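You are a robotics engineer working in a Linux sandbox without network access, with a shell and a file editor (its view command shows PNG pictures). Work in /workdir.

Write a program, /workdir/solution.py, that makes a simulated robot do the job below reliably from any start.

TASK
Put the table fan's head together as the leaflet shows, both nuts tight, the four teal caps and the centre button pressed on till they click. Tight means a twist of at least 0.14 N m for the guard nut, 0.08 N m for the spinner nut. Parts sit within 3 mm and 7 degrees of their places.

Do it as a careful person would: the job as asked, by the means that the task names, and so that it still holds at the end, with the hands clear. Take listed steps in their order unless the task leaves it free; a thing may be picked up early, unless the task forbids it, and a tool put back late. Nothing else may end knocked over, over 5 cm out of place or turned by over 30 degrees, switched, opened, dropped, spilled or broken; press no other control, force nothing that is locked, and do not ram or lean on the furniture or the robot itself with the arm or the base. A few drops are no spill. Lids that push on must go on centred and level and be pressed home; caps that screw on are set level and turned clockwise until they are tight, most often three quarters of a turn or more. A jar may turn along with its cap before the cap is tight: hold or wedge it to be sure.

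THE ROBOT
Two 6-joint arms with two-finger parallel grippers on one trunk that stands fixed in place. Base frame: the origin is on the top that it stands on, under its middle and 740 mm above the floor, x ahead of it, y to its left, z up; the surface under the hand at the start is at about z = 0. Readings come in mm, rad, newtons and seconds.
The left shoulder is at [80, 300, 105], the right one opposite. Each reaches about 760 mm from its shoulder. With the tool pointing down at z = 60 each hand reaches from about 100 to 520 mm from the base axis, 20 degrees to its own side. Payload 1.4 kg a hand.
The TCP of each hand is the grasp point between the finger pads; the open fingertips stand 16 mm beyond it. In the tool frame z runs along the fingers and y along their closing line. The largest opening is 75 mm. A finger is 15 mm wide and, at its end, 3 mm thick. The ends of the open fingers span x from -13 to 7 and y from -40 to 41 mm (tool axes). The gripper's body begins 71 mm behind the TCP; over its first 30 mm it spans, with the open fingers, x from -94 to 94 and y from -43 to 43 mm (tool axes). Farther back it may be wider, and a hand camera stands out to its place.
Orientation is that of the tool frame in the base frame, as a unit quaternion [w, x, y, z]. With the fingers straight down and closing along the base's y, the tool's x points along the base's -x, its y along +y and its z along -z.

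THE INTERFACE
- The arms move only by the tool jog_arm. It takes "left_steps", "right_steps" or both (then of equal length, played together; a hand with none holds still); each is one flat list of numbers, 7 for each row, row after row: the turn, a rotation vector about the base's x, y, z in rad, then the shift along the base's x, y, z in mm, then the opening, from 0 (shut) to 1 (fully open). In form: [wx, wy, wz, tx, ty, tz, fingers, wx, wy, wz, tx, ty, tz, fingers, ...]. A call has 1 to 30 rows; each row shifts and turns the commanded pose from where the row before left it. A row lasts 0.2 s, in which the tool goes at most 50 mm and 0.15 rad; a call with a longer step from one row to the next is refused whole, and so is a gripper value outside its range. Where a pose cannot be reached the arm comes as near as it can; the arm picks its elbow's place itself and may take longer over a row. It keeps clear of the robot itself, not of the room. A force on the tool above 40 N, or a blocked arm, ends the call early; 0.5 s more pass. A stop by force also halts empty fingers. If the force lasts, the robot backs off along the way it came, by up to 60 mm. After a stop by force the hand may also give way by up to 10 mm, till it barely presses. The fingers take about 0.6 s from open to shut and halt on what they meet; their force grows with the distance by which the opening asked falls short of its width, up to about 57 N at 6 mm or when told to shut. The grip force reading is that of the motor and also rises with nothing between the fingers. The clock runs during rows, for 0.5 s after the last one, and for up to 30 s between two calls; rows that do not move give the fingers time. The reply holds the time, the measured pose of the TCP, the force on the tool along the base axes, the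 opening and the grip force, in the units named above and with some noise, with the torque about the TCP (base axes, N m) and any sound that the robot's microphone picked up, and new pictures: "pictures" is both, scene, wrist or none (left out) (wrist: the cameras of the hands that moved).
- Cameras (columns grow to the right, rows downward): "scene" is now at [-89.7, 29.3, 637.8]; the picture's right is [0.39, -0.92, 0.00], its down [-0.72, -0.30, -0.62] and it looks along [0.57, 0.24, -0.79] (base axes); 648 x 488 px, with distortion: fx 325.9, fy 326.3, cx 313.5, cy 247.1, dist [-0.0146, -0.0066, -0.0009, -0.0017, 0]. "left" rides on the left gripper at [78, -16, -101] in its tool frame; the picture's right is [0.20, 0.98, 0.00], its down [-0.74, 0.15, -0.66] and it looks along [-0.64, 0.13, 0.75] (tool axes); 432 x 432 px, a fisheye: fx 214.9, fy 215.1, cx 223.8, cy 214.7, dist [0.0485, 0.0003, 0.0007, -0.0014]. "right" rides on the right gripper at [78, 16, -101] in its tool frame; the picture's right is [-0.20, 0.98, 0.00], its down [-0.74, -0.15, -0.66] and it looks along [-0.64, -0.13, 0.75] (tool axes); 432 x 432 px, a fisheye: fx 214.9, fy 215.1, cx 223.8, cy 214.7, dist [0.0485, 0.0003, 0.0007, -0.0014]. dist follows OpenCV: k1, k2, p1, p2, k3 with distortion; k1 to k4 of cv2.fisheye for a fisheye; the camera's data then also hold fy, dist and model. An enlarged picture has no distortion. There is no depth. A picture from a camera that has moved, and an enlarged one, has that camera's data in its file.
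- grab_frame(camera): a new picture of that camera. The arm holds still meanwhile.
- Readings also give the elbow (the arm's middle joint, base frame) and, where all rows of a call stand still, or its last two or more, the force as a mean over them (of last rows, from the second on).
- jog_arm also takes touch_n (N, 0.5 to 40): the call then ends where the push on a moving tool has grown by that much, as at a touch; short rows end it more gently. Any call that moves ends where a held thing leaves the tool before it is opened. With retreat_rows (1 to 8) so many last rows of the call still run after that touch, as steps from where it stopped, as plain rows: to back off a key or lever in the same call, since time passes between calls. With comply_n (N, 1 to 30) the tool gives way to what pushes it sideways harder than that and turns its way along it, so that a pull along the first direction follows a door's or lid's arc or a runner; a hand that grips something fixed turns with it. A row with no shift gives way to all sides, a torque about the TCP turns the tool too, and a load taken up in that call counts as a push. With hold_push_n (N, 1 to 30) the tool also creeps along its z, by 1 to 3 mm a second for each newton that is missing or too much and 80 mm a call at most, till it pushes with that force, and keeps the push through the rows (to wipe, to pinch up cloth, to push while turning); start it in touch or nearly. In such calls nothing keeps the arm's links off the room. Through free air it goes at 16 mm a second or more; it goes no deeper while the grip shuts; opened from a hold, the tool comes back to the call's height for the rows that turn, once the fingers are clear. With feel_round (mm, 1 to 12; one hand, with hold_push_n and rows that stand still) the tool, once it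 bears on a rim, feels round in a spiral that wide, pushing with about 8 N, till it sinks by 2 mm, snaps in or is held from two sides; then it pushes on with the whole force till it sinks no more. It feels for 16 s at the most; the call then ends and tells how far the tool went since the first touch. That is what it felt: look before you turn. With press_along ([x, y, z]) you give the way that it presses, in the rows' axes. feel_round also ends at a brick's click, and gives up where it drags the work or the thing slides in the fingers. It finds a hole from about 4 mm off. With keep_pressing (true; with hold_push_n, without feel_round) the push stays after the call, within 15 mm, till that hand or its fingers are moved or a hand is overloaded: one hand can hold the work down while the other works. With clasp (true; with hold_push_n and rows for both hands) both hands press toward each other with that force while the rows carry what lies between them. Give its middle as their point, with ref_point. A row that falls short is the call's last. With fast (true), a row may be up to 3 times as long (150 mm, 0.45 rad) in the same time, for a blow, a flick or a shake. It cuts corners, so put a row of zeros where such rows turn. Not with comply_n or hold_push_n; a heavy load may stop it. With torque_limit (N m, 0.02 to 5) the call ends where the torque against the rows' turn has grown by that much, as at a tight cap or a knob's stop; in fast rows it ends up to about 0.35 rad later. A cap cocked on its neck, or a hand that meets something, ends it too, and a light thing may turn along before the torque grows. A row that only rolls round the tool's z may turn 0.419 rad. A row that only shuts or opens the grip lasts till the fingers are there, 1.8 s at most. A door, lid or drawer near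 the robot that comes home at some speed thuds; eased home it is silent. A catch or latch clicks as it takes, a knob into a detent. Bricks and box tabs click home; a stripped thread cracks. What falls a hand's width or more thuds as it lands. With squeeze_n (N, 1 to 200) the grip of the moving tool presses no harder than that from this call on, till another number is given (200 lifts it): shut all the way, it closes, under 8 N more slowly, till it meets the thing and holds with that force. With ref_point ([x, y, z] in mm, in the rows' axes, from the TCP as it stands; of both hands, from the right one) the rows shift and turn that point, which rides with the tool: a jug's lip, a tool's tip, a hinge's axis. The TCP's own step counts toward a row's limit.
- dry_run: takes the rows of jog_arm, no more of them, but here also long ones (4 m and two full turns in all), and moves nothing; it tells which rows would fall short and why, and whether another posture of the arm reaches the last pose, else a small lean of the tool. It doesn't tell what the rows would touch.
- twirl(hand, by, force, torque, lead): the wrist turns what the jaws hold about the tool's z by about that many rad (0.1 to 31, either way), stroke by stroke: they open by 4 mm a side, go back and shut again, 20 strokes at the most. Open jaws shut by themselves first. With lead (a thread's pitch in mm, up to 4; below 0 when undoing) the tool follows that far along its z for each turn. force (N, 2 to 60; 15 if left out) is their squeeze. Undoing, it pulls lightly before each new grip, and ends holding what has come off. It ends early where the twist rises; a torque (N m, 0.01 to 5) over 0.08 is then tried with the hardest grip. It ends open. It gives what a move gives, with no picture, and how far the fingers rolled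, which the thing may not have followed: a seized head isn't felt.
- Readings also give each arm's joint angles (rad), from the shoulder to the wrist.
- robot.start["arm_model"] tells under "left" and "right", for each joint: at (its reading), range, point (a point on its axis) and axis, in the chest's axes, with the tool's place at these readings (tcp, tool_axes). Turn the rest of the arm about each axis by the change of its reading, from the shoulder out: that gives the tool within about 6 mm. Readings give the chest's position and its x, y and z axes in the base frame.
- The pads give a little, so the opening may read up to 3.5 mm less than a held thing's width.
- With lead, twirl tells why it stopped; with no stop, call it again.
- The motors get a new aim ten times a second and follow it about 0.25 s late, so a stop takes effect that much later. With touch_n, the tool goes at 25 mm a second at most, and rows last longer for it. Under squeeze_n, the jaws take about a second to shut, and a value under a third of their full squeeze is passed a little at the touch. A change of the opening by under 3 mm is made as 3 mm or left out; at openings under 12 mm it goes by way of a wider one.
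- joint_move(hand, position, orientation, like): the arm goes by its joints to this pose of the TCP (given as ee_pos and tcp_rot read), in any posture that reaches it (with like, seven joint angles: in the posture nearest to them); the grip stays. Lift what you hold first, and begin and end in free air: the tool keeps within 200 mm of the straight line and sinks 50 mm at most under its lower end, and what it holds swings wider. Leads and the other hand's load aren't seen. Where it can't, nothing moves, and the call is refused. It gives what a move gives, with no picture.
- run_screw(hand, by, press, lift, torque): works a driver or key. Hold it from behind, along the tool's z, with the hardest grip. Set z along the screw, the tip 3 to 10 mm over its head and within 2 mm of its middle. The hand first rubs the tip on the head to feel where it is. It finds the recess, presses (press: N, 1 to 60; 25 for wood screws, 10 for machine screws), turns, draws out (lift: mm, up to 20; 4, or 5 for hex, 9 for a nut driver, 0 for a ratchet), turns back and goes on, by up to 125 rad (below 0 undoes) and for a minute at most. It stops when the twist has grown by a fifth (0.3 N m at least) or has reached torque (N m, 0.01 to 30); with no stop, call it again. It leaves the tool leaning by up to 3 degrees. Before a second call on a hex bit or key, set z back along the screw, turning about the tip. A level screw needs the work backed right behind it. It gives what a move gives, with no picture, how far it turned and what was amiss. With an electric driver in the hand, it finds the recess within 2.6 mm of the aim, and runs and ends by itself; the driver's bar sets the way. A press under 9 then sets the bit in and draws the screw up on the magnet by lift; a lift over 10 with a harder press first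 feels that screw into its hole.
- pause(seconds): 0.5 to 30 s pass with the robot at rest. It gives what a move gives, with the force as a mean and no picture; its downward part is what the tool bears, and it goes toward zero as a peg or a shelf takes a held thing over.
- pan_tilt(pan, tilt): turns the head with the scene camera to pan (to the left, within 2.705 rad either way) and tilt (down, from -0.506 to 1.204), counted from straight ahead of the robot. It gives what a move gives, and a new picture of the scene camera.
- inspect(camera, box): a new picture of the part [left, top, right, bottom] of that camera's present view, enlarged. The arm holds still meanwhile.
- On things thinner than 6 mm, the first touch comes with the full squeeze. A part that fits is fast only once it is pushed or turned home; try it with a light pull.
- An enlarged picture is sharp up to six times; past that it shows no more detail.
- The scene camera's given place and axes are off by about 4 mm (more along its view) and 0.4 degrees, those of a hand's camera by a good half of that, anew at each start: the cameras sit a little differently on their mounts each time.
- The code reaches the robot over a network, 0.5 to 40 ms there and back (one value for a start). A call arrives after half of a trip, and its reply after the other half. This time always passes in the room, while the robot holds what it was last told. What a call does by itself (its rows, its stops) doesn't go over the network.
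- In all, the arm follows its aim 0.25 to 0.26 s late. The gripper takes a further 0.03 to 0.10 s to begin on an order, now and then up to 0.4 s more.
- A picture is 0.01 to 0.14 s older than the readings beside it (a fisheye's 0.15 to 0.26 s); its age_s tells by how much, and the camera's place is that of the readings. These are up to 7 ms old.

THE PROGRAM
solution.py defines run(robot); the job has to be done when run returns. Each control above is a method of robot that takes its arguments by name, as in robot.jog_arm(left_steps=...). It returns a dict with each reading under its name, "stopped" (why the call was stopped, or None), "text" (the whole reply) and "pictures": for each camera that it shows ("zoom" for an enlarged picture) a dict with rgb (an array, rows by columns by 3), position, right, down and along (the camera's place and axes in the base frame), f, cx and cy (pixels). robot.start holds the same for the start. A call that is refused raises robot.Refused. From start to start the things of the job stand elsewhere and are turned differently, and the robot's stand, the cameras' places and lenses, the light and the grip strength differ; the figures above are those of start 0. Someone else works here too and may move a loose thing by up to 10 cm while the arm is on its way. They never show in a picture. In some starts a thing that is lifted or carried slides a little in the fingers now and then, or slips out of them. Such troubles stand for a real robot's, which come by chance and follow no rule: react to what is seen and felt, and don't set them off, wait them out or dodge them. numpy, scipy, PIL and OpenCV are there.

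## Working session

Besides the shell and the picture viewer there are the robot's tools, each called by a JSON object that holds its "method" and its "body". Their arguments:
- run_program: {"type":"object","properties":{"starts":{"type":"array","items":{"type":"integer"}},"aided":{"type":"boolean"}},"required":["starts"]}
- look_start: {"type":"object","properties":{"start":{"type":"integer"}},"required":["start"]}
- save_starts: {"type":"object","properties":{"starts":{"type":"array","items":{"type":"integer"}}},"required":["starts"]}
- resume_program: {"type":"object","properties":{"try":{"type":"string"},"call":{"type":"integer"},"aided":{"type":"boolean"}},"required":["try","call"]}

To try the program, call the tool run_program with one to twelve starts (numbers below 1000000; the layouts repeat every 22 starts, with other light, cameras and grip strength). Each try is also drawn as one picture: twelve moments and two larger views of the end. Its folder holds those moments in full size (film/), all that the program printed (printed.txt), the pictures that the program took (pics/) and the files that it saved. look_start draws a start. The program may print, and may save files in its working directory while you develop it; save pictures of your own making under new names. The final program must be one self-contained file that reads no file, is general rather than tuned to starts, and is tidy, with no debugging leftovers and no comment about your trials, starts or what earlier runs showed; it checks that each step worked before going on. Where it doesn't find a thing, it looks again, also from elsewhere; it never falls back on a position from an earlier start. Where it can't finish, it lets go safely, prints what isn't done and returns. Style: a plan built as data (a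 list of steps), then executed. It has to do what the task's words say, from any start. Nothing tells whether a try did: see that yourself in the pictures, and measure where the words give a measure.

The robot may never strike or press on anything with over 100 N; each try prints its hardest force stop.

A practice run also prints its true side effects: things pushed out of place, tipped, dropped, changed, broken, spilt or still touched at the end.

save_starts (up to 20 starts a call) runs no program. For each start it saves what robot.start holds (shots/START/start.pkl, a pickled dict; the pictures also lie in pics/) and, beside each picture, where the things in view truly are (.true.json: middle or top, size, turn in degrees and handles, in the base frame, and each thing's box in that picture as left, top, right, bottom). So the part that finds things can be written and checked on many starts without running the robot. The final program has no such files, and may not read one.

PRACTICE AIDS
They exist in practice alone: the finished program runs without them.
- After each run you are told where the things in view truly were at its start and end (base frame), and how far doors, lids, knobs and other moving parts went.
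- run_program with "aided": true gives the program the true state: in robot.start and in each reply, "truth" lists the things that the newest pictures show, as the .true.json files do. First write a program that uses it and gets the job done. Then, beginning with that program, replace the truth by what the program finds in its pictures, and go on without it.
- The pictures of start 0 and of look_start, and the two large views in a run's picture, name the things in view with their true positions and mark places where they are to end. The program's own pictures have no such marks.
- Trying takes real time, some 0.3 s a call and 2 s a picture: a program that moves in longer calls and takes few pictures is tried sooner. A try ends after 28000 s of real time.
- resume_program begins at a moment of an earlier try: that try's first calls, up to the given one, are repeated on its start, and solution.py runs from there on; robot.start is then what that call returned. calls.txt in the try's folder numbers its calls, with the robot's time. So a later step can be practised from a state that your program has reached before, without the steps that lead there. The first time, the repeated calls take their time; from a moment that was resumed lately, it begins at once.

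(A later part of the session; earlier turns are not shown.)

{"method": "run_program", "body": {"starts": [0,2,3,7,8,10,11,12,13,15,16,17]}}

```text
start 0: the program ran to its end; ended at 1364 s after 936 calls; force stops 0; side effects: none; picture: runs/046_start0/film.png
truly, at the start (base frame, mm): rear guard middle [775.0, 83.0, 35.0], turned -180.0 degrees; shaft spacer middle [535.0, 260.0, 24.0], turned -180.0 degrees; fan propeller middle [642.0, 231.0, 21.0], turned 180.0 degrees; front guard middle [221.0, 73.0, 32.0], turned 77.0 degrees; guard nut middle [490.0, 205.0, 17.0], turned 180.0 degrees; spinner nut middle [357.0, 158.0, 20.0], turned -179.0 degrees; guard cap middle [386.0, 199.0, 18.0], turned -38.0 degrees; guard cap middle [357.0, 261.0, 18.0], turned -67.0 degrees; guard cap middle [420.0, 123.0, 18.0], turned 45.0 degrees; guard cap middle [345.0, 224.0, 18.0], turned 142.0 degrees; centre button middle [228.0, 245.0, 18.0], turned 93.0 degrees; fan job board middle [510.0, 145.0, 21.0], turned 180.0 degrees; fan head leaflet middle [500.0, -171.0, 133.0], turned 177.0 degrees; fan housing middle [510.0, 100.0, 69.0], turned 180.0 degrees
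truly, at the end (base frame, mm): rear guard middle [510.0, 100.0, 97.0], turned -178.0 degrees; fan propeller middle [508.0, 105.0, 108.0], turned 166.0 degrees; front guard middle [510.0, 100.0, 128.0], turned 92.0 degrees; guard nut middle [510.0, 100.0, 82.0], turned 86.0 degrees; spinner nut middle [510.0, 100.0, 127.0], turned -130.0 degrees; guard cap middle [448.0, 33.0, 117.0], turned -4.0 degrees; guard cap middle [572.0, 166.0, 117.0], turned -81.0 degrees; guard cap middle [577.0, 37.0, 117.0], turned 49.0 degrees; guard cap middle [444.0, 162.0, 117.0], turned 116.0 degrees; centre button middle [510.0, 100.0, 150.0], turned 58.0 degrees; fan head leaflet middle [500.0, -171.0, 133.0], turned 177.0 degrees; fan job board middle [510.0, 145.0, 21.0], turned 180.0 degrees; fan housing middle [510.0, 100.0, 69.0], turned 180.0 degrees
[199] press cap 1 on: the arm was stopped: stopped in row 9 (left hand): the arm was blocked (hand on something outside)
[200] press cap 1 on: the cap does not show on its seat
[201] press cap 1 on: the arm was stopped: stopped in row 7 (left hand): the arm was blocked (hand on something outside)
[261] The fan's head is put together.

start 2: the program ran to its end; ended at 1016 s after 728 calls; force stops 0; side effects: none; picture: runs/046_start2/film.png
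truly, at the start (base frame, mm): rear guard middle [775.0, 83.0, 35.0], turned 180.0 degrees; shaft spacer middle [535.0, 260.0, 24.0], turned -180.0 degrees; fan propeller middle [641.0, 278.0, 21.0], turned 159.0 degrees; front guard middle [260.0, 83.0, 32.0], turned 180.0 degrees; guard nut middle [476.0, 197.0, 17.0], turned 100.0 degrees; spinner nut middle [403.0, 124.0, 20.0], turned 87.0 degrees; guard cap middle [323.0, 265.0, 18.0], turned -54.0 degrees; guard cap middle [473.0, 275.0, 18.0], turned 95.0 degrees; guard cap middle [356.0, 242.0, 18.0], turned 107.0 degrees; guard cap middle [316.0, 203.0, 18.0], turned -9.0 degrees; centre button middle [234.0, 271.0, 18.0], turned 124.0 degrees; fan head leaflet middle [439.0, -161.0, 133.0], turned -174.0 degrees; fan job board middle [510.0, 145.0, 21.0], turned 180.0 degrees; fan housing middle [510.0, 100.0, 69.0], turned 180.0 degrees
truly, at the end (base frame, mm): rear guard middle [510.0, 100.0, 97.0], turned -180.0 degrees; fan propeller middle [506.0, 103.0, 108.0], turned -169.0 degrees; front guard middle [510.0, 100.0, 128.0], turned -180.0 degrees; spinner nut middle [510.0, 99.0, 127.0], turned 134.0 degrees; guard cap middle [323.0, 265.0, 18.0], turned -54.0 degrees; guard cap middle [473.0, 275.0, 18.0], turned 95.0 degrees; guard cap middle [356.0, 242.0, 18.0], turned 107.0 degrees; guard cap middle [575.0, 35.0, 118.0], turned 21.0 degrees; centre button middle [234.0, 271.0, 18.0], turned 124.0 degrees; fan head leaflet middle [439.0, -161.0, 133.0], turned -174.0 degrees; fan job board middle [510.0, 145.0, 21.0], turned 180.0 degrees; fan housing middle [510.0, 99.0, 69.0], turned 179.0 degrees
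[211] press cap 1 on: the cap does not show on its seat
[212] press cap 1 on: the cap does not show on its seat
[213] press cap 1 on: the cap does not show on its seat
[214] press cap 1 on: the cap does not show on its seat
[215] press cap 1 on: the cap does not show on its seat
[216] press cap 1 on: the cap does not show on its seat
[217] Not done: press cap 1 on; press cap 2 on; press cap 3 on; press cap 4 on; press the centre button on

start 3: the program ran to its end; ended at 1266 s after 906 calls; force stops 0; side effects: none; picture: runs/046_start3/film.png
truly, at the start (base frame, mm): rear guard middle [775.0, 83.0, 35.0], turned -180.0 degrees; shaft spacer middle [535.0, 260.0, 24.0], turned -180.0 degrees; fan propeller middle [705.0, 248.0, 21.0], turned 97.0 degrees; front guard middle [260.0, 83.0, 32.0], turned 180.0 degrees; guard nut middle [490.0, 205.0, 17.0], turned 180.0 degrees; spinner nut middle [380.0, 224.0, 20.0], turned -39.0 degrees; guard cap middle [410.0, 266.0, 18.0], turned 156.0 degrees; guard cap middle [499.0, 266.0, 18.0], turned -74.0 degrees; guard cap middle [422.0, 215.0, 18.0], turned 1.0 degrees; guard cap middle [448.0, 269.0, 18.0], turned -170.0 degrees; centre button middle [281.0, 213.0, 18.0], turned -64.0 degrees; fan head leaflet middle [446.0, -151.0, 133.0], turned 177.0 degrees; fan job board middle [510.0, 145.0, 21.0], turned -180.0 degrees; fan housing middle [510.0, 100.0, 69.0], turned -180.0 degrees
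truly, at the end (base frame, mm): rear guard middle [510.0, 100.0, 97.0], turned -178.0 degrees; fan propeller middle [515.0, 101.0, 108.0], turned 65.0 degrees; front guard middle [511.0, 100.0, 128.0], turned -178.0 degrees; guard nut middle [510.0, 100.0, 82.0], turned 93.0 degrees; spinner nut middle [510.0, 100.0, 127.0], turned -3.0 degrees; guard cap middle [448.0, 34.0, 117.0], turned 123.0 degrees; guard cap middle [576.0, 37.0, 117.0], turned -89.0 degrees; guard cap middle [444.0, 162.0, 117.0], turned -37.0 degrees; guard cap middle [573.0, 166.0, 117.0], turned 170.0 degrees; centre button middle [511.0, 100.0, 150.0], turned -67.0 degrees; fan head leaflet middle [446.0, -151.0, 133.0], turned 177.0 degrees; fan job board middle [510.0, 145.0, 21.0], turned 180.0 degrees; fan housing middle [510.0, 100.0, 69.0], turned 180.0 degrees
[196] press cap 1 on: the arm was stopped: stopped in row 6 (left hand): the arm was blocked (hand on something outside)
[197] press cap 1 on: the arm was stopped: stopped in row 7 (left hand): the arm was blocked (hand on something outside)
[198] press cap 1 on: the cap does not show on its seat
[199] press cap 1 on: the arm was stopped: stopped in row 6 (left hand): the arm was blocked (hand on something outside)
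[263] The fan's head is put together.

start 7: the program ran to its end; ended at 1215 s after 829 calls; force stops 0; side effects: none; picture: runs/046_start7/film.png
truly, at the start (base frame, mm): rear guard middle [719.0, 65.0, 35.0], turned 177.0 degrees; shaft spacer middle [535.0, 260.0, 24.0], turned -180.0 degrees; fan propeller middle [706.0, 267.0, 21.0], turned 98.0 degrees; front guard middle [240.0, 100.0, 32.0], turned 96.0 degrees; guard nut middle [527.0, 200.0, 17.0], turned -105.0 degrees; spinner nut middle [439.0, 224.0, 20.0], turned 45.0 degrees; guard cap middle [384.0, 165.0, 18.0], turned 158.0 degrees; guard cap middle [337.0, 262.0, 18.0], turned 127.0 degrees; guard cap middle [369.0, 102.0, 18.0], turned 175.0 degrees; guard cap middle [423.0, 128.0, 18.0], turned -38.0 degrees; centre button middle [238.0, 290.0, 18.0], turned -128.0 degrees; fan head leaflet middle [410.0, -165.0, 133.0], turned 176.0 degrees; fan job board middle [510.0, 145.0, 21.0], turned -180.0 degrees; fan housing middle [510.0, 100.0, 69.0], turned -180.0 degrees
truly, at the end (base frame, mm): rear guard middle [510.0, 100.0, 97.0], turned -178.0 degrees; fan propeller middle [515.0, 102.0, 108.0], turned 76.0 degrees; front guard middle [510.0, 99.0, 128.0], turned 92.0 degrees; guard cap middle [384.0, 165.0, 18.0], turned 158.0 degrees; guard cap middle [572.0, 167.0, 117.0], turned 115.0 degrees; guard cap middle [577.0, 38.0, 117.0], turned -133.0 degrees; guard cap middle [448.0, 33.0, 118.0], turned 138.0 degrees; centre button middle [238.0, 290.0, 18.0], turned -128.0 degrees; fan head leaflet middle [410.0, -165.0, 133.0], turned 176.0 degrees; fan job board middle [510.0, 145.0, 21.0], turned 180.0 degrees; fan housing middle [510.0,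 100.0, 69.0], turned -180.0 degrees
[229] press cap 3 on: the arm was stopped: stopped in row 7 (left hand): the arm was blocked (hand on something outside)
[230] press cap 3 on: the arm was stopped: stopped in row 7 (left hand): the arm was blocked (hand on something outside)
[231] press cap 3 on: the arm was stopped: stopped in row 8 (left hand): the arm was blocked (hand on something outside)
[232] press cap 3 on: the arm was stopped: stopped in row 7 (left hand): the arm was blocked (hand on something outside)
[233] press cap 3 on: the arm was stopped: stopped in row 8 (left hand): the arm was blocked
[234] press cap 3 on: the arm was stopped: stopped in row 7 (left hand): the arm was blocked (hand on something outside)
[235] Not done: press cap 3 on; press cap 4 on; press the centre button on

start 8: the program ran to its end; ended at 1141 s after 784 calls; force stops 0; side effects: none; picture: runs/046_start8/film.png
truly, at the start (base frame, mm): rear guard middle [677.0, 70.0, 35.0], turned 79.0 degrees; shaft spacer middle [535.0, 260.0, 24.0], turned -180.0 degrees; fan propeller middle [638.0, 264.0, 21.0], turned -109.0 degrees; front guard middle [260.0, 83.0, 32.0], turned -180.0 degrees; guard nut middle [490.0, 205.0, 17.0], turned -180.0 degrees; spinner nut middle [440.0, 175.0, 20.0], turned 179.0 degrees; guard cap middle [294.0, 262.0, 18.0], turned 111.0 degrees; guard cap middle [405.0, 250.0, 18.0], turned 29.0 degrees; guard cap middle [341.0, 211.0, 18.0], turned 100.0 degrees; guard cap middle [377.0, 200.0, 18.0], turned 31.0 degrees; centre button middle [228.0, 256.0, 18.0], turned -70.0 degrees; fan head leaflet middle [480.0, -165.0, 133.0], turned 180.0 degrees; fan job board middle [510.0, 145.0, 21.0], turned -180.0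 degrees; fan housing middle [510.0, 100.0, 69.0], turned -180.0 degrees
truly, at the end (base frame, mm): rear guard middle [510.0, 100.0, 97.0], turned 91.0 degrees; shaft spacer middle [510.0, 99.0, 93.0], turned 161.0 degrees; fan propeller middle [505.0, 99.0, 108.0], turned -128.0 degrees; front guard middle [510.0, 99.0, 128.0], turned -179.0 degrees; guard nut middle [510.0, 99.0, 82.0], turned 83.0 degrees; spinner nut middle [510.0, 99.0, 127.0], turned -143.0 degrees; guard cap middle [573.0, 165.0, 117.0], turned 97.0 degrees; guard cap middle [576.0, 37.0, 117.0], turned 62.0 degrees; guard cap middle [447.0, 34.0, 117.0], turned 105.0 degrees; guard cap middle [444.0, 162.0, 117.0], turned 4.0 degrees; centre button middle [510.0, 99.0, 150.0], turned -50.0 degrees; fan head leaflet middle [480.0, -165.0, 133.0], turned 180.0 degrees; fan job board middle [510.0, 145.0, 21.0], turned 180.0 degrees; fan housing middle [510.0, 99.0, 69.0], turned 180.0 degrees
[184] press cap 1 on: the arm was stopped: stopped in row 6 (left hand): the arm was blocked (hand on something outside)
[237] The fan's head is put together.

start 10: the program ran to its end; ended at 1208 s after 844 calls; force stops 0; side effects: none; picture: runs/046_start10/film.png
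truly, at the start (base frame, mm): rear guard middle [775.0, 83.0, 35.0], turned -180.0 degrees; shaft spacer middle [535.0, 260.0, 24.0], turned -180.0 degrees; fan propeller middle [642.0, 231.0, 21.0], turned 180.0 degrees; front guard middle [260.0, 83.0, 32.0], turned 180.0 degrees; guard nut middle [452.0, 202.0, 17.0], turned 73.0 degrees; spinner nut middle [411.0, 139.0, 20.0], turned -56.0 degrees; guard cap middle [315.0, 271.0, 18.0], turned -15.0 degrees; guard cap middle [462.0, 271.0, 18.0], turned -35.0 degrees; guard cap middle [351.0, 269.0, 18.0], turned -169.0 degrees; guard cap middle [324.0, 197.0, 18.0], turned 125.0 degrees; centre button middle [212.0, 230.0, 18.0], turned 52.0 degrees; fan head leaflet middle [509.0, -158.0, 133.0], turned 176.0 degrees; fan job board middle [510.0, 145.0, 21.0], turned 180.0 degrees; fan housing middle [510.0, 100.0, 69.0], turned 180.0 degrees
truly, at the end (base frame, mm): rear guard middle [510.0, 100.0, 97.0], turned -178.0 degrees; fan propeller middle [508.0, 104.0, 108.0], turned 168.0 degrees; front guard middle [510.0, 100.0, 128.0], turned -178.0 degrees; guard nut middle [510.0, 100.0, 82.0], turned -21.0 degrees; spinner nut middle [510.0, 100.0, 127.0], turned -10.0 degrees; guard cap middle [448.0, 33.0, 117.0], turned 10.0 degrees; guard cap middle [444.0, 162.0, 117.0], turned -74.0 degrees; guard cap middle [572.0, 166.0, 117.0], turned 167.0 degrees; guard cap middle [576.0, 37.0, 117.0], turned 152.0 degrees; centre button middle [510.0, 100.0, 150.0], turned 22.0 degrees; fan head leaflet middle [509.0, -158.0, 133.0], turned 176.0 degrees; fan job board middle [510.0, 145.0, 21.0], turned 180.0 degrees; fan housing middle [510.0, 100.0, 69.0], turned 180.0 degrees
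[205] press cap 1 on: the arm was stopped: stopped in row 6 (left hand): the arm was blocked (hand on something outside)
[257] The fan's head is put together.

start 11: the program ran to its end; ended at 1319 s after 914 calls; force stops 0; side effects: none; picture: runs/046_start11/film.png
truly, at the start (base frame, mm): rear guard middle [775.0, 83.0, 35.0], turned 180.0 degrees; shaft spacer middle [535.0, 260.0, 24.0], turned -180.0 degrees; fan propeller middle [648.0, 269.0, 21.0], turned -46.0 degrees; front guard middle [192.0, 114.0, 32.0], turned -98.0 degrees; guard nut middle [490.0, 205.0, 17.0], turned 180.0 degrees; spinner nut middle [395.0, 148.0, 20.0], turned 75.0 degrees; guard cap middle [349.0, 181.0, 18.0], turned -100.0 degrees; guard cap middle [377.0, 246.0, 18.0], turned 19.0 degrees; guard cap middle [411.0, 98.0, 18.0], turned -95.0 degrees; guard cap middle [303.0, 246.0, 18.0], turned -177.0 degrees; centre button middle [246.0, 303.0, 18.0], turned -172.0 degrees; fan head leaflet middle [475.0, -176.0, 133.0], turned 176.0 degrees; fan job board middle [510.0, 145.0, 21.0], turned -180.0 degrees; fan housing middle [510.0, 100.0, 69.0], turned -180.0 degrees; stabiliser job board middle [510.0, -63.0, -173.0], turned 180.0 degrees
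truly, at the end (base frame, mm): rear guard middle [510.0, 100.0, 97.0], turned -178.0 degrees; fan propeller middle [508.0, 95.0, 108.0], turned -67.0 degrees; front guard middle [511.0, 100.0, 128.0], turned -88.0 degrees; guard nut middle [510.0, 100.0, 82.0], turned 102.0 degrees; spinner nut middle [510.0, 100.0, 127.0], turned 104.0 degrees; guard cap middle [444.0, 162.0, 117.0], turned -117.0 degrees; guard cap middle [572.0, 167.0, 117.0], turned 10.0 degrees; guard cap middle [577.0, 38.0, 117.0], turned -54.0 degrees; guard cap middle [448.0, 33.0, 117.0], turned -157.0 degrees; centre button middle [511.0, 100.0, 150.0], turned 147.0 degrees; fan head leaflet middle [475.0, -176.0, 133.0], turned 176.0 degrees; fan job board middle [510.0, 145.0, 21.0], turned 180.0 degrees; fan housing middle [510.0, 100.0, 69.0], turned -180.0 degrees; stabiliser job board middle [510.0, -63.0, -173.0], turned 180.0 degrees
[264] The fan's head is put together.

start 12: the program ran to its end; ended at 1335 s after 925 calls; force stops 0; side effects: none; picture: runs/046_start12/film.png
truly, at the start (base frame, mm): rear guard middle [775.0, 83.0, 35.0], turned 180.0 degrees; shaft spacer middle [535.0, 260.0, 24.0], turned -180.0 degrees; fan propeller middle [645.0, 258.0, 21.0], turned 86.0 degrees; front guard middle [162.0, 99.0, 32.0], turned -176.0 degrees; guard nut middle [503.0, 183.0, 17.0], turned 16.0 degrees; spinner nut middle [321.0, 97.0, 20.0], turned 57.0 degrees; guard cap middle [371.0, 211.0, 18.0], turned 66.0 degrees; guard cap middle [345.0, 150.0, 18.0], turned -128.0 degrees; guard cap middle [405.0, 101.0, 18.0], turned -74.0 degrees; guard cap middle [380.0, 138.0, 18.0], turned 158.0 degrees; centre button middle [263.0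, 300.0, 18.0], turned -84.0 degrees; fan head leaflet middle [487.0, -181.0, 133.0], turned 173.0 degrees; fan job board middle [510.0, 145.0, 21.0], turned 180.0 degrees; fan housing middle [510.0, 100.0, 69.0], turned -180.0 degrees; stabiliser job board middle [510.0, -63.0, -173.0], turned 180.0 degrees
truly, at the end (base frame, mm): rear guard middle [510.0, 100.0, 97.0], turned -178.0 degrees; fan propeller middle [515.0, 101.0, 108.0], turned 68.0 degrees; front guard middle [511.0, 100.0, 128.0], turned -178.0 degrees; guard nut middle [510.0, 100.0, 82.0], turned -3.0 degrees; spinner nut middle [510.0, 100.0, 127.0], turned 121.0 degrees; guard cap middle [573.0, 166.0, 117.0], turned 46.0 degrees; guard cap middle [577.0, 37.0, 117.0], turned -81.0 degrees; guard cap middle [444.0, 162.0, 117.0], turned -82.0 degrees; guard cap middle [448.0, 34.0, 117.0], turned -154.0 degrees; centre button middle [511.0, 100.0, 150.0], turned -124.0 degrees; fan head leaflet middle [487.0, -181.0, 133.0], turned 173.0 degrees; fan job board middle [510.0, 145.0, 21.0], turned 180.0 degrees; fan housing middle [510.0, 100.0, 69.0], turned -180.0 degrees; stabiliser job board middle [510.0, -63.0, -173.0], turned 180.0 degrees
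[57] put the rear guard on: the arm was stopped: stopped in row 5 (left hand): the held thing left the tool
[185] put the front guard on: the arm was stopped: stopped in row 4 (left hand): the held thing left the tool
[217] press cap 1 on: the arm was stopped: stopped in row 7 (left hand): the arm was blocked (hand on something outside)
[271] The fan's head is put together.

start 13: the program ran to its end; ended at 1543 s after 1237 calls; force stops 0; side effects: none; picture: runs/046_start13/film.png
truly, at the start (base frame, mm): rear guard middle [775.0, 83.0, 35.0], turned -180.0 degrees; shaft spacer middle [535.0, 260.0, 24.0], turned -180.0 degrees; fan propeller middle [690.0, 264.0, 21.0], turned 69.0 degrees; front guard middle [206.0, 107.0, 32.0], turned 10.0 degrees; guard nut middle [490.0, 205.0, 17.0], turned -180.0 degrees; spinner nut middle [412.0, 105.0, 20.0], turned 128.0 degrees; guard cap middle [346.0, 128.0, 18.0], turned 123.0 degrees; guard cap middle [356.0, 231.0, 18.0], turned -31.0 degrees; guard cap middle [416.0, 161.0, 18.0], turned 77.0 degrees; guard cap middle [424.0, 265.0, 18.0], turned 7.0 degrees; centre button middle [206.0, 321.0, 13.0], turned 158.0 degrees; fan job board middle [510.0, 145.0, 21.0], turned -180.0 degrees; fan housing middle [510.0, 100.0, 69.0], turned -180.0 degrees; fan head leaflet middle [584.0, -146.0, 133.0], turned -179.0 degrees
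truly, at the end (base frame, mm): rear guard middle [510.0, 100.0, 97.0], turned -178.0 degrees; fan propeller middle [516.0, 100.0, 108.0], turned 51.0 degrees; front guard middle [510.0, 99.0, 128.0], turned 2.0 degrees; spinner nut middle [510.0, 100.0, 127.0], turned -157.0 degrees; guard cap middle [572.0, 166.0, 117.0], turned 126.0 degrees; guard cap middle [448.0, 33.0, 117.0], turned 10.0 degrees; guard cap middle [577.0, 38.0, 117.0], turned 121.0 degrees; guard cap middle [444.0, 162.0, 117.0], turned -32.0 degrees; centre button middle [206.0, 322.0, 9.0], turned 151.0 degrees; fan head leaflet middle [584.0, -146.0, 133.0], turned -179.0 degrees; fan job board middle [510.0, 145.0, 21.0], turned 180.0 degrees; fan housing middle [510.0, 100.0, 69.0], turned -180.0 degrees
[271] press the centre button on: the button is not to be seen
[286] press the centre button on: the button is not to be seen
[301] press the centre button on: the button is not to be seen
[316] press the centre button on: the button is not to be seen
[331] press the centre button on: the button is not to be seen
[346] press the centre button on: the button is not to be seen
[347] Not done: press the centre button on

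start 15: the program ran to its end; ended at 1257 s after 876 calls; force stops 0; side effects: none; picture: runs/046_start15/film.png
truly, at the start (base frame, mm): rear guard middle [775.0, 83.0, 35.0], turned 180.0 degrees; shaft spacer middle [535.0, 260.0, 24.0], turned -180.0 degrees; fan propeller middle [663.0, 278.0, 21.0], turned 108.0 degrees; front guard middle [205.0, 77.0, 32.0], turned -176.0 degrees; guard nut middle [490.0, 205.0, 17.0], turned 180.0 degrees; spinner nut middle [376.0, 202.0, 20.0], turned -164.0 degrees; guard cap middle [334.0, 205.0, 18.0], turned -54.0 degrees; guard cap middle [302.0, 197.0, 18.0], turned -75.0 degrees; guard cap middle [322.0, 261.0, 18.0], turned 15.0 degrees; guard cap middle [427.0, 270.0, 18.0], turned -34.0 degrees; fan head leaflet middle [505.0, -176.0, 133.0], turned -179.0 degrees; fan job board middle [510.0, 145.0, 21.0], turned -180.0 degrees; fan housing middle [510.0, 100.0, 69.0], turned -180.0 degrees
truly, at the end (base frame, mm): rear guard middle [510.0, 100.0, 97.0], turned -179.0 degrees; fan propeller middle [514.0, 96.0, 108.0], turned 8.0 degrees; front guard middle [510.0, 100.0, 128.0], turned -179.0 degrees; guard nut middle [510.0, 100.0, 82.0], turned 93.0 degrees; spinner nut middle [510.0, 100.0, 127.0], turned -124.0 degrees; guard cap middle [573.0, 166.0, 117.0], turned -65.0 degrees; guard cap middle [444.0, 163.0, 117.0], turned -93.0 degrees; guard cap middle [447.0, 34.0, 117.0], turned -10.0 degrees; guard cap middle [576.0, 37.0, 117.0], turned -26.0 degrees; centre button middle [510.0, 100.0, 150.0], turned 100.0 degrees; fan head leaflet middle [505.0, -176.0, 133.0], turned -179.0 degrees; fan job board middle [510.0, 145.0, 21.0], turned 180.0 degrees;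 fan housing middle [510.0, 100.0, 69.0], turned 180.0 degrees
[183] press cap 1 on: the arm was stopped: stopped in row 6 (left hand): the arm was blocked (hand on something outside)
[194] press cap 1 on: the arm was stopped: stopped in row 7 (left hand): the arm was blocked (hand on something outside)
[195] press cap 1 on: the arm was stopped: stopped in row 6 (left hand): the arm was blocked (hand on something outside)
[196] press cap 1 on: the cap does not show on its seat
[255] The fan's head is put together.

start 16: the program ran to its end; ended at 1257 s after 903 calls; force stops 0; side effects: none; picture: runs/046_start16/film.png
truly, at the start (base frame, mm): rear guard middle [775.0, 83.0, 35.0], turned -180.0 degrees; shaft spacer middle [535.0, 260.0, 24.0], turned -180.0 degrees; fan propeller middle [642.0, 231.0, 21.0], turned 180.0 degrees; front guard middle [260.0, 83.0, 32.0], turned -180.0 degrees; guard nut middle [490.0, 205.0, 17.0], turned -180.0 degrees; spinner nut middle [428.0, 155.0, 20.0], turned -10.0 degrees; guard cap middle [404.0, 245.0, 18.0], turned 62.0 degrees; guard cap middle [306.0, 254.0, 18.0], turned -122.0 degrees; guard cap middle [472.0, 267.0, 18.0], turned 171.0 degrees; guard cap middle [323.0, 205.0, 18.0], turned -139.0 degrees; centre button middle [251.0, 212.0, 18.0], turned -177.0 degrees; fan job board middle [510.0, 145.0, 21.0], turned 180.0 degrees; fan housing middle [510.0, 100.0, 69.0], turned 180.0 degrees; fan head leaflet middle [585.0, -163.0, 133.0], turned -177.0 degrees
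truly, at the end (base frame, mm): rear guard middle [510.0, 100.0, 97.0], turned -178.0 degrees; fan propeller middle [508.0, 104.0, 108.0], turned 163.0 degrees; front guard middle [510.0, 102.0, 128.0], turned -171.0 degrees; guard nut middle [510.0, 100.0, 82.0], turned 78.0 degrees; spinner nut middle [510.0, 100.0, 127.0], turned 41.0 degrees; guard cap middle [572.0, 166.0, 117.0], turned 45.0 degrees; guard cap middle [444.0, 162.0, 117.0], turned -149.0 degrees; guard cap middle [448.0, 34.0, 117.0], turned -165.0 degrees; guard cap middle [576.0, 37.0, 117.0], turned -116.0 degrees; centre button middle [510.0, 102.0, 150.0], turned 167.0 degrees; fan head leaflet middle [585.0, -163.0, 133.0], turned -177.0 degrees; fan job board middle [510.0, 145.0, 21.0], turned 180.0 degrees; fan housing middle [510.0, 100.0, 69.0], turned 180.0 degrees
[137] start the spinner nut: the arm was stopped: stopped in row 10 (left hand): the held thing left the tool
[202] press cap 1 on: the arm was stopped: stopped in row 6 (left hand): the arm was blocked (hand on something outside)
[203] press cap 1 on: the cap does not show on its seat
[268] The fan's head is put together.

start 17: the program ran to its end; ended at 1239 s after 833 calls; force stops 0; side effects: none; picture: runs/046_start17/film.png
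truly, at the start (base frame, mm): rear guard middle [775.0, 83.0, 35.0], turned -180.0 degrees; shaft spacer middle [535.0, 260.0, 24.0], turned -180.0 degrees; fan propeller middle [642.0, 231.0, 21.0], turned 180.0 degrees; front guard middle [260.0, 83.0, 32.0], turned 180.0 degrees; guard nut middle [537.0, 187.0, 17.0], turned 147.0 degrees; spinner nut middle [398.0, 246.0, 20.0], turned -119.0 degrees; guard cap middle [365.0, 123.0, 18.0], turned -166.0 degrees; guard cap middle [409.0, 169.0, 18.0], turned -158.0 degrees; guard cap middle [346.0, 192.0, 18.0], turned -31.0 degrees; guard cap middle [309.0, 239.0, 18.0], turned 151.0 degrees; centre button middle [192.0, 208.0, 18.0], turned 130.0 degrees; fan head leaflet middle [529.0, -183.0, 133.0], turned 178.0 degrees; fan job board middle [510.0, 145.0, 21.0], turned 180.0 degrees; fan housing middle [510.0, 100.0, 69.0], turned 180.0 degrees
truly, at the end (base frame, mm): rear guard middle [510.0, 100.0, 97.0], turned -177.0 degrees; fan propeller middle [508.0, 105.0, 108.0], turned 166.0 degrees; front guard middle [510.0, 100.0, 128.0], turned -177.0 degrees; guard cap middle [577.0, 39.0, 117.0], turned -130.0 degrees; guard cap middle [409.0, 169.0, 18.0], turned -158.0 degrees; guard cap middle [571.0, 168.0, 117.0], turned -30.0 degrees; guard cap middle [449.0, 33.0, 118.0], turned 124.0 degrees; centre button middle [192.0, 208.0, 18.0], turned 130.0 degrees; fan head leaflet middle [529.0, -183.0, 133.0], turned 178.0 degrees; fan job board middle [510.0, 145.0, 21.0], turned 180.0 degrees; fan housing middle [510.0, 100.0, 69.0], turned -179.0 degrees
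[182] press cap 1 on: the arm was stopped: stopped in row 7 (left hand): the arm was blocked (hand on something outside)
[216] press cap 3 on: the arm was stopped: stopped in row 7 (left hand): the arm was blocked (hand on something outside)
[217] press cap 3 on: the arm was stopped: stopped in row 7 (left hand): the arm was blocked (hand on something outside)
[218] press cap 3 on: the arm was stopped: stopped in row 7 (left hand): the arm was blocked (hand on something outside)
[219] press cap 3 on: the arm was stopped: stopped in row 8 (left hand): the arm was blocked
[220] press cap 3 on: the arm was stopped: stopped in row 7 (left hand): the arm was blocked (hand on something outside)
[221] press cap 3 on: the arm was stopped: stopped in row 8 (left hand): the arm was blocked (hand on something outside)
[222] Not done: press cap 3 on; press cap 4 on; press the centre button on
```

```bash
cd /workdir/dev && cat j_fit.py
```

```text
# ---------------------------------------------------------------- fitting parts

HOST = np.array([1.5, 1.5, 1.5, 0.01, 0.01, 0.02])
ALL_ROUND = np.vstack([np.eye(3), -np.eye(3), [(x, y, z) for x in (-0.7, 0.7) for y in (-0.7, 0.7) for z in (-0.7, 0.7)]])
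STROKE, PITCH = 56 * DEG, 1.0


class Fitter(Handler):
    """Sets parts on their seats, screws them tight and presses them home."""

    def seen_seat(self, seat, close):
        """The seat's pose as it shows from here, in a picture of its host and in the close one."""
        host, mesh, screens = seat.host, seat.host.kind.mesh, self.screens(seat.host)
        fit, view = self.sight(host, 3, HOST)
        for far in (1, 2):
            if view is not None and (far == 1 or fit.quality < 0.4):
                fits = [refine([view], mesh, shifted(host.at, 2.5 * far * way), host.at, far * HOST, screens, (8, 6, 4, 3, 2)) for way in ALL_ROUND]
                fit = max(fit, *fits, key=lambda found: found.quality)
        if fit.quality < 0.33:
            say(' host lost', f'{fit.quality:.2f}')
            return seat.at
        fit = refine([view, close or view], mesh, fit.at, host.at, HOST, screens, (14, 8, 5, 3, 2))
        say(' host', f'{fit.quality:.2f}', gap(fit.at, host.at) * K6)
        host.local = host.local @ upright((0, 0, 0), 0.5 * yaw_of(inverse(host.at) @ fit.at))
        return fit.at @ seat.local

    def shown_on(self, seat):
        """Where the held part shows in the seat's frame."""
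        return inverse(self.seen_seat(seat, self.check_hold())) @ self.held.at

    def line_up(self, seat, angle, gate, within):
        """Brings the held part, turned by the angle, by sight to just over a gate; gives its pose on the seat."""
        for tries_left in range(4, -1, -1):
            home = self.seen_seat(seat, self.check_hold()) @ upright((0, 0, 0), angle)
            if not seat.keyed:
                home = home @ upright((0, 0, 0), yaw_of(inverse(home) @ self.held.at))
            miss = gap(self.held.at, home @ pose(gate * UP))
            say(' miss', miss * K6)
            off, height = math.hypot(*miss[:2]), miss[2]
            if math.hypot(*miss[3:5]) > 6 * DEG:
                raise Trouble(f"the {self.held.kind.name} has slid in the fingers")
            if not tries_left or off < within * (1.8 - tries_left / 5) and 0 < height < 4.5 and np.linalg.norm(miss[3:]) < 1.5 * DEG:
                return home
            height = 5.0 if off > within + 1.5 or height < 0.5 else min(max(height - 1.5, 2.2), 3.0)
            self.hand.settle(home @ pose((gate + height) * UP) @ inverse(self.in_hand), 0.7 * within, 1.5, 5)

    def feel(self, seat, home, depth):
        """Slides the held part to and fro across its place on the seat, till it sinks by about the depth."""
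        hand, drift, top = self.hand, np.zeros(3), self.hand.at[2, 3]
        level = (inverse(home) @ hand.at @ self.in_hand)[2, 3]
        for count in range(10):
            aside = (2.2 + 0.2 * count) * heading(2.7 * count)
            part = shifted(home @ upright((level - 0.5) * UP, seat.keyed * 2.5 * DEG * math.sin(1.9 * count)), drift + aside)
            hand.follow([part @ inverse(self.in_hand)], 1.0, [0.7 * seat.push], after=0)
            off = (hand.at @ self.in_hand - home)[:3, 3]
            say('  feel', off, 'aside', aside[:2], 'drift', drift[:2], f'yaw {yaw_of(inverse(home) @ hand.at @ self.in_hand) / DEG:.1f}', hand.force)
            if hand.at[2, 3] < top - 0.7 * depth:
                break
            drift[:2] -= 0.3 * off[:2]

    def let_down(self, seat, home, gate, floor):
        """Lets the held part down through a gate as far as the floor; tells whether it then shows below the gate."""
        hand, depth = self.hand, min(3.5, gate - floor)

        def tool(height):
            return home @ pose(height * UP) @ inverse(self.in_hand)

        hand.sink(tool(gate - depth), seat.push)
        for tries_left in range(3, -1, -1):
            there = self.shown_on(seat)
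            state(self, f' over {there[:3, 3]} yaw {wrap(yaw_of(there), 90 * DEG) / DEG:.1f}')
            home = self.held.at @ inverse(there) @ upright((0, 0, 0), yaw_of(there) - seat.keyed * wrap(yaw_of(there), 90 * DEG))
            if there[2, 3] < gate - depth / 2:
                break
            if not tries_left or np.linalg.norm(there[:2, 3]) > 5:
                hand.ease()
                hand.settle(tool(gate + 6), 2.0, 1.5)
                return False
            self.feel(seat, home, depth)
        if there[2, 3] > floor + 4:
            hand.glide(tool(floor + 3), 4.0)
        if there[2, 3] > floor + 1 and floor == seat.drop:
            hand.sink(tool(floor), seat.push)
        return True

    def set_on(self, part, seat):
        """Takes the part and lets it down on its seat; it stays in the fingers."""
        if self.held is part and (seat.failures % 2 == 0 or not self.set_ways(part, self.in_hand, seat)):
            self.move_aside(part, seat)
        seat.failures += 1
        if self.held is not part:
            self.take(part, seat)
        angle = self.bring(seat)
        for (gate, within), floor in zip(seat.gates, [below + 3 for below, _ in seat.gates[1:]] + [seat.drop]):
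            if not any(self.let_down(seat, self.line_up(seat, angle, gate, within), gate, floor) for _ in range(2)):
                raise Trouble(f"the {part.kind.name} does not go on")

    def seen_on(self, part, seat):
        """Where the part, with the fingers off it, shows in its seat's frame; None if it does not show."""
        kind = part.kind
        fit, view = self.sight(part, 4, HELD, [part.at] if kind.radius > 30 else turned(part.at, kind, 3))
        if fit.quality < 0.8 * LOOKS[kind].trusted:
            say(' on', kind.name, 'lost', f'{fit.quality:.2f}')
            return None
        there = inverse(self.seen_seat(seat, view)) @ fit.at
        say(' on', kind.name, f'{fit.quality:.2f}', there[:3, 3], f'tilt {tilt_of(there) / DEG:.1f} yaw {yaw_of(there) / DEG:.1f}')
        return there

    def confirm(self, part, seat, height=0.0, highest=0.0):
        """Checks by sight that the part, just let go of on its seat, has stayed straight and not too high; it then counts as that high."""
        for _ in range(3):
            there = self.seen_on(part, seat)
            if there is not None and np.linalg.norm(there[:2, 3]) < 2.5 and there[2, 3] < highest + 1.6 and tilt_of(there) < 4 * DEG:
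                break
            self.rise(12)
        else:
            if there is not None:
                part.at = seat.at @ there
                raise Trouble(f"the {part.kind.name} does not sit right")
            there = inverse(seat.at) @ part.at
        seat.receive(part, height, yaw_of(there))

    def slip_on(self, part, seat):
        """Puts on a part that lies on its seat by its weight."""
        self.set_on(part, seat)
        self.hand.ease()
        self.release()
        self.confirm(part, seat)

    def close_cage(self, front, seat):
        """Puts the front guard on; from then on both guards are one thing to the camera."""
        self.slip_on(front, seat)
        self.parts.remove(front)
        seat.host.kind = CAGE

    def arc(self, tool_at, end):
        """The tool's poses, given by their azimuth, from here to the end azimuth or as far as the arm gets."""
        poses, joints, start = [], self.hand.joints, stance_of(self.hand.at)[0]
        for azimuth in np.linspace(start, end, 1 + math.ceil(abs(end - start) / 0.135 + 1e-6))[1:]:
            joints = self.arm.solve(tool_at(azimuth), joints, 0.03)
            if joints is not None:
                poses.append(tool_at(azimuth))
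            elif poses:
                break
            else:
                joints = self.hand.joints
        return poses

    def start_thread(self, nut, seat):
        """Sets the nut on its thread, turns it, and checks that it then holds against a light pull."""
        hand, bearing = self.hand, self.arm.bearing(seat.at[:3, 3])
        if self.held is not nut or np.linalg.norm(carry(inverse(seat.at), (hand.at @ self.in_hand)[:3, 3] - seat.rest * UP)) > 4:
            self.set_on(nut, seat)
        first, axis = hand.at, pose(nut.place)
        poses = [first] + self.arc(lambda azimuth: axis @ upright((0, 0, 0), azimuth - stance_of(first)[0]) @ inverse(axis) @ first, bearing - STROKE)
        hand.follow(poses, 12.0, [3.0] * len(poses))
        hand.rest()
        state(self, ' started')
        hand.ease()
        low = hand.at
        hand.follow([low], 10.0, [-1.3], after=2)
        hand.rest()
        state(self, ' pulled')
        caught = hand.at[2, 3] - low[2, 3] < 3
        if not caught and self.shown_on(seat)[2, 3] > seat.rest + 2:
            hand.glide(shifted(low, 12 * UP), 4.0)
            raise Trouble(f"the {nut.kind.name} does not catch its thread")
        hand.follow([low])
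        self.release()
        seat.receive(nut, seat.rest)

    def screw(self, nut, seat, twist):
        """Runs the nut down its thread, stroke by stroke, and tightens it with the twist (N m)."""
        hand, bearing, grip = self.hand, self.arm.bearing(nut.place), GRIPS[nut.kind]
        height, stiff, hand.opening = (inverse(seat.at) @ nut.at)[2, 3], False, grip.opening

        def tool_at(azimuth):
            return gripping(seat.at[:3, 3] + (height + 3.5) * UP - 2.5 * heading(azimuth), azimuth, grip.lean)

        azimuth = np.clip(stance_of(hand.at)[0], bearing - 40 * DEG, bearing + 40 * DEG)
        self.travel(shifted(tool_at(azimuth), 16 * UP))
        hand.settle(tool_at(azimuth), 1.5, 2.0)
        for stroke in range(50):
            hand.opening = grip.opening
            hand.follow(self.arc(tool_at, bearing + (0.5 if stiff else 1) * STROKE), 30.0, before=1)
            if stiff or stroke % 4 == 0:
                hand.rest()
                hand.trim(0.5)
                there = self.seen_on(nut, seat)
                height = height if there is None else max(there[2, 3], 0.0)
            if stiff and height < 1.3:
                if self.tighten(tool_at, twist):
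                    hand.set_fingers(grip.opening)
                    self.rise(22)
                    seat.receive(nut)
                    return
                stiff = False
            else:
                hand.opening = 0.0
                hand.follow(self.arc(tool_at, bearing - STROKE), 30.0, before=1, after=2, squeeze_n=14, torque_limit=0.6 * twist)
                state(self, f' stroke {stroke}')
                stiff, height = bool(hand.stopped), max(0.0, height - PITCH * STROKE / math.pi)
            seat.receive(nut, height)
        raise Trouble(f"the {nut.kind.name} does not get tight")

    def tighten(self, tool_at, twist):
        """Turns on in small steps till the twist is felt, as the mean of three of them; tells whether it was."""
        hand, felt, azimuth = self.hand, [0.0, 0.0], stance_of(self.hand.at)[0]
        hand.settle(tool_at(azimuth), 1.0, 1.2)
        hand.set_fingers(0, squeeze_n=45)
        width = hand.width
        for step in range(1, 16):
            hand.follow([tool_at(azimuth - step * 4 * DEG)], 10.0, [0.7], after=2)
            felt.append(hand.moment[2])
            say('  twist', step * 4, f'{(azimuth - stance_of(hand.at)[0]) / DEG:.1f}', hand.moment, hand.width, hand.tip)
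            if np.mean(felt[-3:]) > twist or hand.width < width - 1.5:
                break
        hand.ease()
        return np.mean(felt[-3:]) > twist

    def push_home(self, most):
        """Pushes straight down, harder and harder up to most (N), till a click is heard; tells whether one was."""
        hand, start = self.hand, self.hand.at
        for push in np.arange(7, most, 2.0):
            if not hand.has_clicked():
                hand.follow([shifted(start, (hand.at[2, 3] - start[2, 3] - 0.5) * UP)], 6.0, [push], after=3)
                state(self, f' push {push}')
        hand.follow([start], 10.0)
        return hand.has_clicked()

    def snap_on(self, part, seat, most):
        """Sets the part on and presses it till it clicks: in the fingers where they have room, or else with their tips."""
        hand = self.hand
        if part.host is None:
            hand.sounds.clear()
            self.set_on(part, seat)
            down = shifted(hand.at, (seat.rest - seat.drop) * UP)
            if self.merit(down, 0, self.bulk.points(hand.width), rings_of(self.others()), -1.0, margin=-0.2) is not None:
                hand.sink(down, seat.push)
                self.push_home(most)
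            hand.ease()
            self.release()
            if hand.has_clicked():
                self.seen_on(part, seat)
                seat.receive(part)
                return
            self.confirm(part, seat, seat.rest, seat.drop)
        self.press_top(part, seat, most + 4)

    def snap_cap_on(self, seat, most):
        """Presses on that one of the loose caps which is the handiest for the pin."""
        if seat.part is None:
            caps = [cap for cap in self.all_of(CAP) if cap.host is None]
            seat.part = best_first(((self.ways_to_take(cap, seat) or [(-99, None)])[0][0], cap) for cap in caps)[0][1]
        self.snap_on(seat.part, seat, most)

    def press_top(self, part, seat, most):
        hand, top = self.hand, carry(part.at, part.kind.height * UP)
        points, rings = self.bulk.points(0), rings_of(self.others(part))
        tools = [gripping(top, self.arm.bearing(top) + swing * DEG, lean) for swing in range(-60, 61, 15) for lean in LEANS[4:]]
        ways = best_first((self.merit(tool, 12, points, rings), tool) for tool in tools)
        if not ways:
            raise Trouble(f"no way to press the {part.kind.name}")
        hand.opening = 0.0
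        self.travel(shifted(ways[0][1], 12 * UP))
        fit, _ = self.sight(part, 4, HELD)
        if fit.quality < 0.8 * LOOKS[part.kind].trusted:
            raise Trouble(f"the {part.kind.name} does not show on its seat")
        tool = shifted(ways[0][1], fit.at[:3, 3] - part.place)
        hand.settle(shifted(tool, 4 * UP), 1.0, 2.0)
        hand.follow([tool, tool], 4.0, [0, 3.0], after=2)
        clicked = self.push_home(most)
        self.rise(22)
        there = self.seen_on(part, seat)
        if not clicked and (there is None or there[2, 3] > seat.rest / 3):
            raise Trouble(f"the {part.kind.name} does not click")
        seat.receive(part)

    def recover(self):
        """Brings things into a known state after a step has gone wrong."""
        hand, part = self.hand, self.held
        hand.rest()
        self.hand.ease()
        if part is not None and not self.has_hold():
            part.at, self.held = pose(np.r_[(hand.at @ self.in_hand)[:2, 3], BOARD]), None
            hand.set_fingers(GRIPS[part.kind].opening)
            self.rise(30)
            self.search(part)
        elif part is None:
            hand.set_fingers(hand.width + 10)
            self.rise(22)

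    def withdraw(self):
        """Puts down what is still held and takes the hand clear of the fan."""
        if self.has_hold():
            self.move_aside(self.held)
        next(self.charts(LOOKOUTS[-1:] + LOOKOUTS), None)
```

```bash
cd /workdir/dev && cat f_hand.py
```

```text
# ---------------------------------------------------------------- the hand and its camera

FULL_OPENING = 75.0
STILL = np.zeros(6)


class Trouble(Exception):
    """A move or a step has not gone as it should."""


def camera_of(picture):
    return pose(picture["position"], rotation_of([picture["right"], picture["down"], picture["along"]]))


class Hand:
    """The left hand, moved and seen in true coordinates.

    aim holds the joint angles at which the last command is expected to leave the arm; moves are steps from there.
    """

    def __init__(self, robot):
        self.robot, self.arm, self.opening = robot, Arm(robot.start), FULL_OPENING
        self.sounds = []
        self.note(robot.pause(seconds=0.5))
        self.aim = self.here()
        self.lens = robot.grab_frame(camera="left")["pictures"]["left"]
        self.mount = inverse(self.read) @ camera_of(self.lens)

    def note(self, reply):
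        w, x, y, z = reply["left_tcp_rot"]
        self.read = pose(reply["left_ee_pos"], Rotation.from_quat([x, y, z, w]).as_matrix())
        self.joints = np.array(reply["left_joint angles"])[self.arm.moving]
        self.force, self.moment = np.array(reply.get("left_mean force", reply["left_force"])), np.array(reply["left_moment"])
        self.width, self.stopped, self.reply = reply["left_gripper_width"], reply["stopped"], reply
        self.sounds += [line for line in reply["text"].splitlines() if line.startswith("heard")]

    def rest(self):
        """Waits till the arm stands still."""
        stopped = self.stopped
        for _ in range(5):
            before = self.read
            self.note(self.robot.pause(seconds=0.5))
            if np.linalg.norm(gap(self.read, before)[:3]) < 0.8:
                break
        self.stopped = stopped

    @property
    def at(self):
        return self.arm.true_pose(self.joints, self.read)

    @property
    def tip(self):
        return carry(self.at, TIP)

    def here(self):
        """The joint readings, refined by the pose reading."""
        joints = self.arm.solve(self.at, self.joints, -1.0)
        return self.joints if joints is None else joints

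    def trim(self, share=1.0):
        """Corrects the aim by where the arm has come to rest in free air."""
        self.aim = self.aim + share * (self.here() - self.aim)

    def rows(self, path, pace):
        """Rows for jog_arm along a path of joint angles, and the angles after each; the tool goes at most pace mm in a row."""
        rows, stops = [], []
        for start, end in zip(path, path[1:]):
            count = 1
            while np.abs(end - start).max() > 1e-6:
                joints = [start + (end - start) * k / count for k in range(count + 1)]
                poses = [self.arm.read_pose(angles) for angles in joints]
                steps = np.array([gap(b, a) for a, b in zip(poses, poses[1:])])
                excess = max(np.linalg.norm(steps[:, :3], axis=1).max() / pace, np.linalg.norm(steps[:, 3:], axis=1).max() / 0.145)
                if excess <= 1:
                    rows, stops = rows + list(steps), stops + joints[1:]
                    break
                count = max(count + 1, int(count * excess))
        return rows, stops

    def flat(self, rows):
        return [float(value) for row in rows for value in (*row[3:], *row[:3], self.opening / FULL_OPENING)]

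    def drive(self, path, pace=20.0, before=0, after=1, **options):
        """Commands a path of joint angles, with so many still rows before and after it."""
        low, high = self.arm.limits.T
        rows, stops = self.rows([self.aim, *(np.clip(joints, low + 0.01, high - 0.01) for joints in path)], pace)
        stops = [self.aim] * before + stops + [stops[-1] if stops else self.aim] * after
        rows = [STILL] * before + rows + [STILL] * after
        for first in range(0, len(rows), 30):
            self.note(self.robot.jog_arm(left_steps=self.flat(rows[first:first + 30]), **options))
            self.aim = self.here() if self.stopped else stops[:first + 30][-1]
            if self.stopped and "torque" in self.stopped:
                break
            if self.stopped:
                raise Trouble(f"the arm was stopped: {self.stopped.split(';')[0]}")

    def chain(self, poses):
        """The joint angles that lead from here through the poses, as nearly as the arm gets to them."""
        path = [self.joints]
        for goal in poses:
            joints, off = self.arm.nearest(goal, path[-1])
            if off > 8:
                raise Trouble("a pose is out of reach")
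            path.append(joints)
        return path[1:]

    def follow(self, poses, pace=20.0, pushes=None, **options):
        """Goes through the poses; at each it pushes down with its one of the pushes (N)."""
        path = self.chain(poses)
        if pushes is not None:
            path = [joints + self.arm.strain(joints, TIP, -push * UP) for joints, push in zip(path, pushes)]
        self.drive(path, pace, **options)

    def glide(self, goal, pace=20.0, **options):
        """Moves along a straight line."""
        self.follow(between(self.at, goal), pace, **options)

    def settle(self, goal, across=0.6, upright=1.2, tries=7):
        """Creeps to the goal, in free air, till the readings are that near to it."""
        for _ in range(tries):
            miss = gap(goal, self.at)
            if math.hypot(*miss[:2]) < across and abs(miss[2]) < upright and np.linalg.norm(miss[3:]) < DEG:
                break
            self.trim(0.9)
            self.glide(goal, np.clip(np.linalg.norm(miss[:3]) / 6, 0.5, 6.0))

    def sink(self, goal, push):
        """Creeps straight down till the tool is at the goal; where it bears on something before that, it pushes down (N)."""
        self.trim()
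        height = self.at[2, 3] - goal[2, 3]
        for left in np.arange(height - 2.5, -6.0, -2.5):
            self.follow([shifted(goal, left * UP)], 0.7)
            if self.at[2, 3] < goal[2, 3] + 0.3:
                return
            if self.force[2] > 2.0:
                break
        self.follow([shifted(goal, (self.at[2, 3] - goal[2, 3] - 0.5) * UP)], 2.0, [push], after=2)

    def ease(self):
        """Takes any push off."""
        self.drive([self.here()], 10.0)

    def set_fingers(self, opening, **options):
        self.opening = min(opening, FULL_OPENING)
        self.drive([], **options)

    def has_clicked(self):
        return any("snap" in sound or "click" in sound for sound in self.sounds)

    def view_of(self, picture):
        view = View(picture, self.at @ self.mount)
        view.joints, view.read = self.joints, self.read
        return view

    def frame(self):
        return self.view_of(self.robot.grab_frame(camera="left")["pictures"]["left"])

    def zoom(self, points, border=4.0):
        """An enlarged view of the points and a border (mm) around them, or None if they are out of sight."""
        wide = View(self.lens, self.at @ self.mount)
        pixels = wide.pixels(points)
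        pixels = pixels[wide.shows(pixels)]
        if len(pixels) < 0.3 * len(points):
            return None
        middle = (pixels.min(0) + pixels.max(0)) / 2
        half = max(np.ptp(pixels, axis=0).max() / 2 + border * wide.scale(np.mean(points, 0)), 30)
        box = np.clip(np.r_[middle - half, middle + half], 0, np.tile(wide.size - 1, 2))
        return self.view_of(self.robot.inspect(camera="left", box=[float(edge) for edge in box])["pictures"]["zoom"])

    def fingers(self):
        return finger_mesh(self.width), self.at


def between(start, goal, length=12.0, angle=0.1):
    """Poses along the straight line from start (left out) to goal."""
    step = gap(goal, start)
    count = math.ceil(max(np.linalg.norm(step[:3]) / length, np.linalg.norm(step[3:]) / angle, 1e-6))
    return [nudged(start, step * k / count) for k in range(1, count + 1)]
```

```bash
cd /workdir/runs; awk '/== press cap 1/{p=1} p' 046_start2/log.txt | cut -c1-200 | head -70
```

```text
[199] == press cap 1 on call 639 t918 wall2045 cpu70
[199] way cap merit 11.7 [-20.67 52.00] elbow 2.81 z 7.2
[200]  lying cap 0.97 149 [334.26 197.02 12.95] [4.16 -1.17 1.04 0.21 -0.39 -2.41]
[201]  lying cap 0.81 188 [334.79 197.20 13.10] [0.53 0.18 0.15 0.11 -0.21 8.95]
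[201]  down t943 tip [335.07 197.12 20.93] az-20.8 lean52.3 w27.4 g0.1 F [-0.70 0.20 0.70] M [0.01 0.00 0.01]
[201]  shut t945 tip [334.25 197.28 19.62] az-20.8 lean51.8 w14.0 g24.8 F [-0.29 0.13 -0.24] M [0.01 -0.03 -0.01]
[202]  held 0.88 [0.43 0.13 1.70 0.27 -0.26 0.00] 14.0
[202] bring [9.77 51.61] [0.58 0.81 0.88 0.81 2.11 0.47]
[203]  held 0.85 [0.22 0.11 -0.08 0.05 0.17 0.39] 14.0
[204]  host 0.64 [0.68 -0.34 -0.52 -0.21 0.44 0.28]
[204]  miss [-0.47 0.99 7.67 0.63 -0.03 -0.00]
[205]  held 0.83 [0.01 -0.00 -0.01 0.03 -0.01 -0.32] 14.0
[206]  host 0.59 [0.49 0.21 -0.45 -0.11 0.38 0.15]
[206]  miss [0.25 -0.06 2.66 0.36 0.01 -0.00]
[207]  held 0.80 [-0.26 0.02 0.01 -0.01 0.03 -0.03] 14.0
[208]  host 0.48 [0.79 0.85 -0.71 -0.07 0.42 -0.02]
[208]  over [-0.53 -0.68 3.99] yaw 38.3 t966 tip [584.92 24.02 117.81] az9.5 lean50.9 w14.0 g24.0 F [1.08 -0.57 1.13] M [0.01 -0.01 0.01]
[208]  open t969 tip [586.33 21.74 119.78] az9.6 lean51.4 w20.9 g0.0 F [-0.26 0.22 -0.89] M [0.05 -0.01 0.02]
[210]  host 0.48 [0.05 -0.36 -0.39 -0.24 0.52 -0.25]
[210]  on cap 0.88 [0.17 0.09 1.23] tilt 0.5 yaw 38.8
[211] !! press cap 1 on: the cap does not show on its seat
[211] == press cap 1 on call 679 t974 wall2135 cpu86
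[212] !! press cap 1 on: the cap does not show on its seat
[212] == press cap 1 on call 687 t981 wall2140 cpu86
[213] !! press cap 1 on: the cap does not show on its seat
[213] == press cap 1 on call 696 t988 wall2147 cpu86
[214] !! press cap 1 on: the cap does not show on its seat
[214] == press cap 1 on call 705 t996 wall2153 cpu87
[215] !! press cap 1 on: the cap does not show on its seat
[215] == press cap 1 on call 714 t1003 wall2159 cpu87
[216] !! press cap 1 on: the cap does not show on its seat
[216] == take the hand clear call 723 t1011 wall2165 cpu88
[217] !! Not done: press cap 1 on; press cap 2 on; press cap 3 on; press cap 4 on; press the centre button on
[217] == end wall2169 cpu88
```

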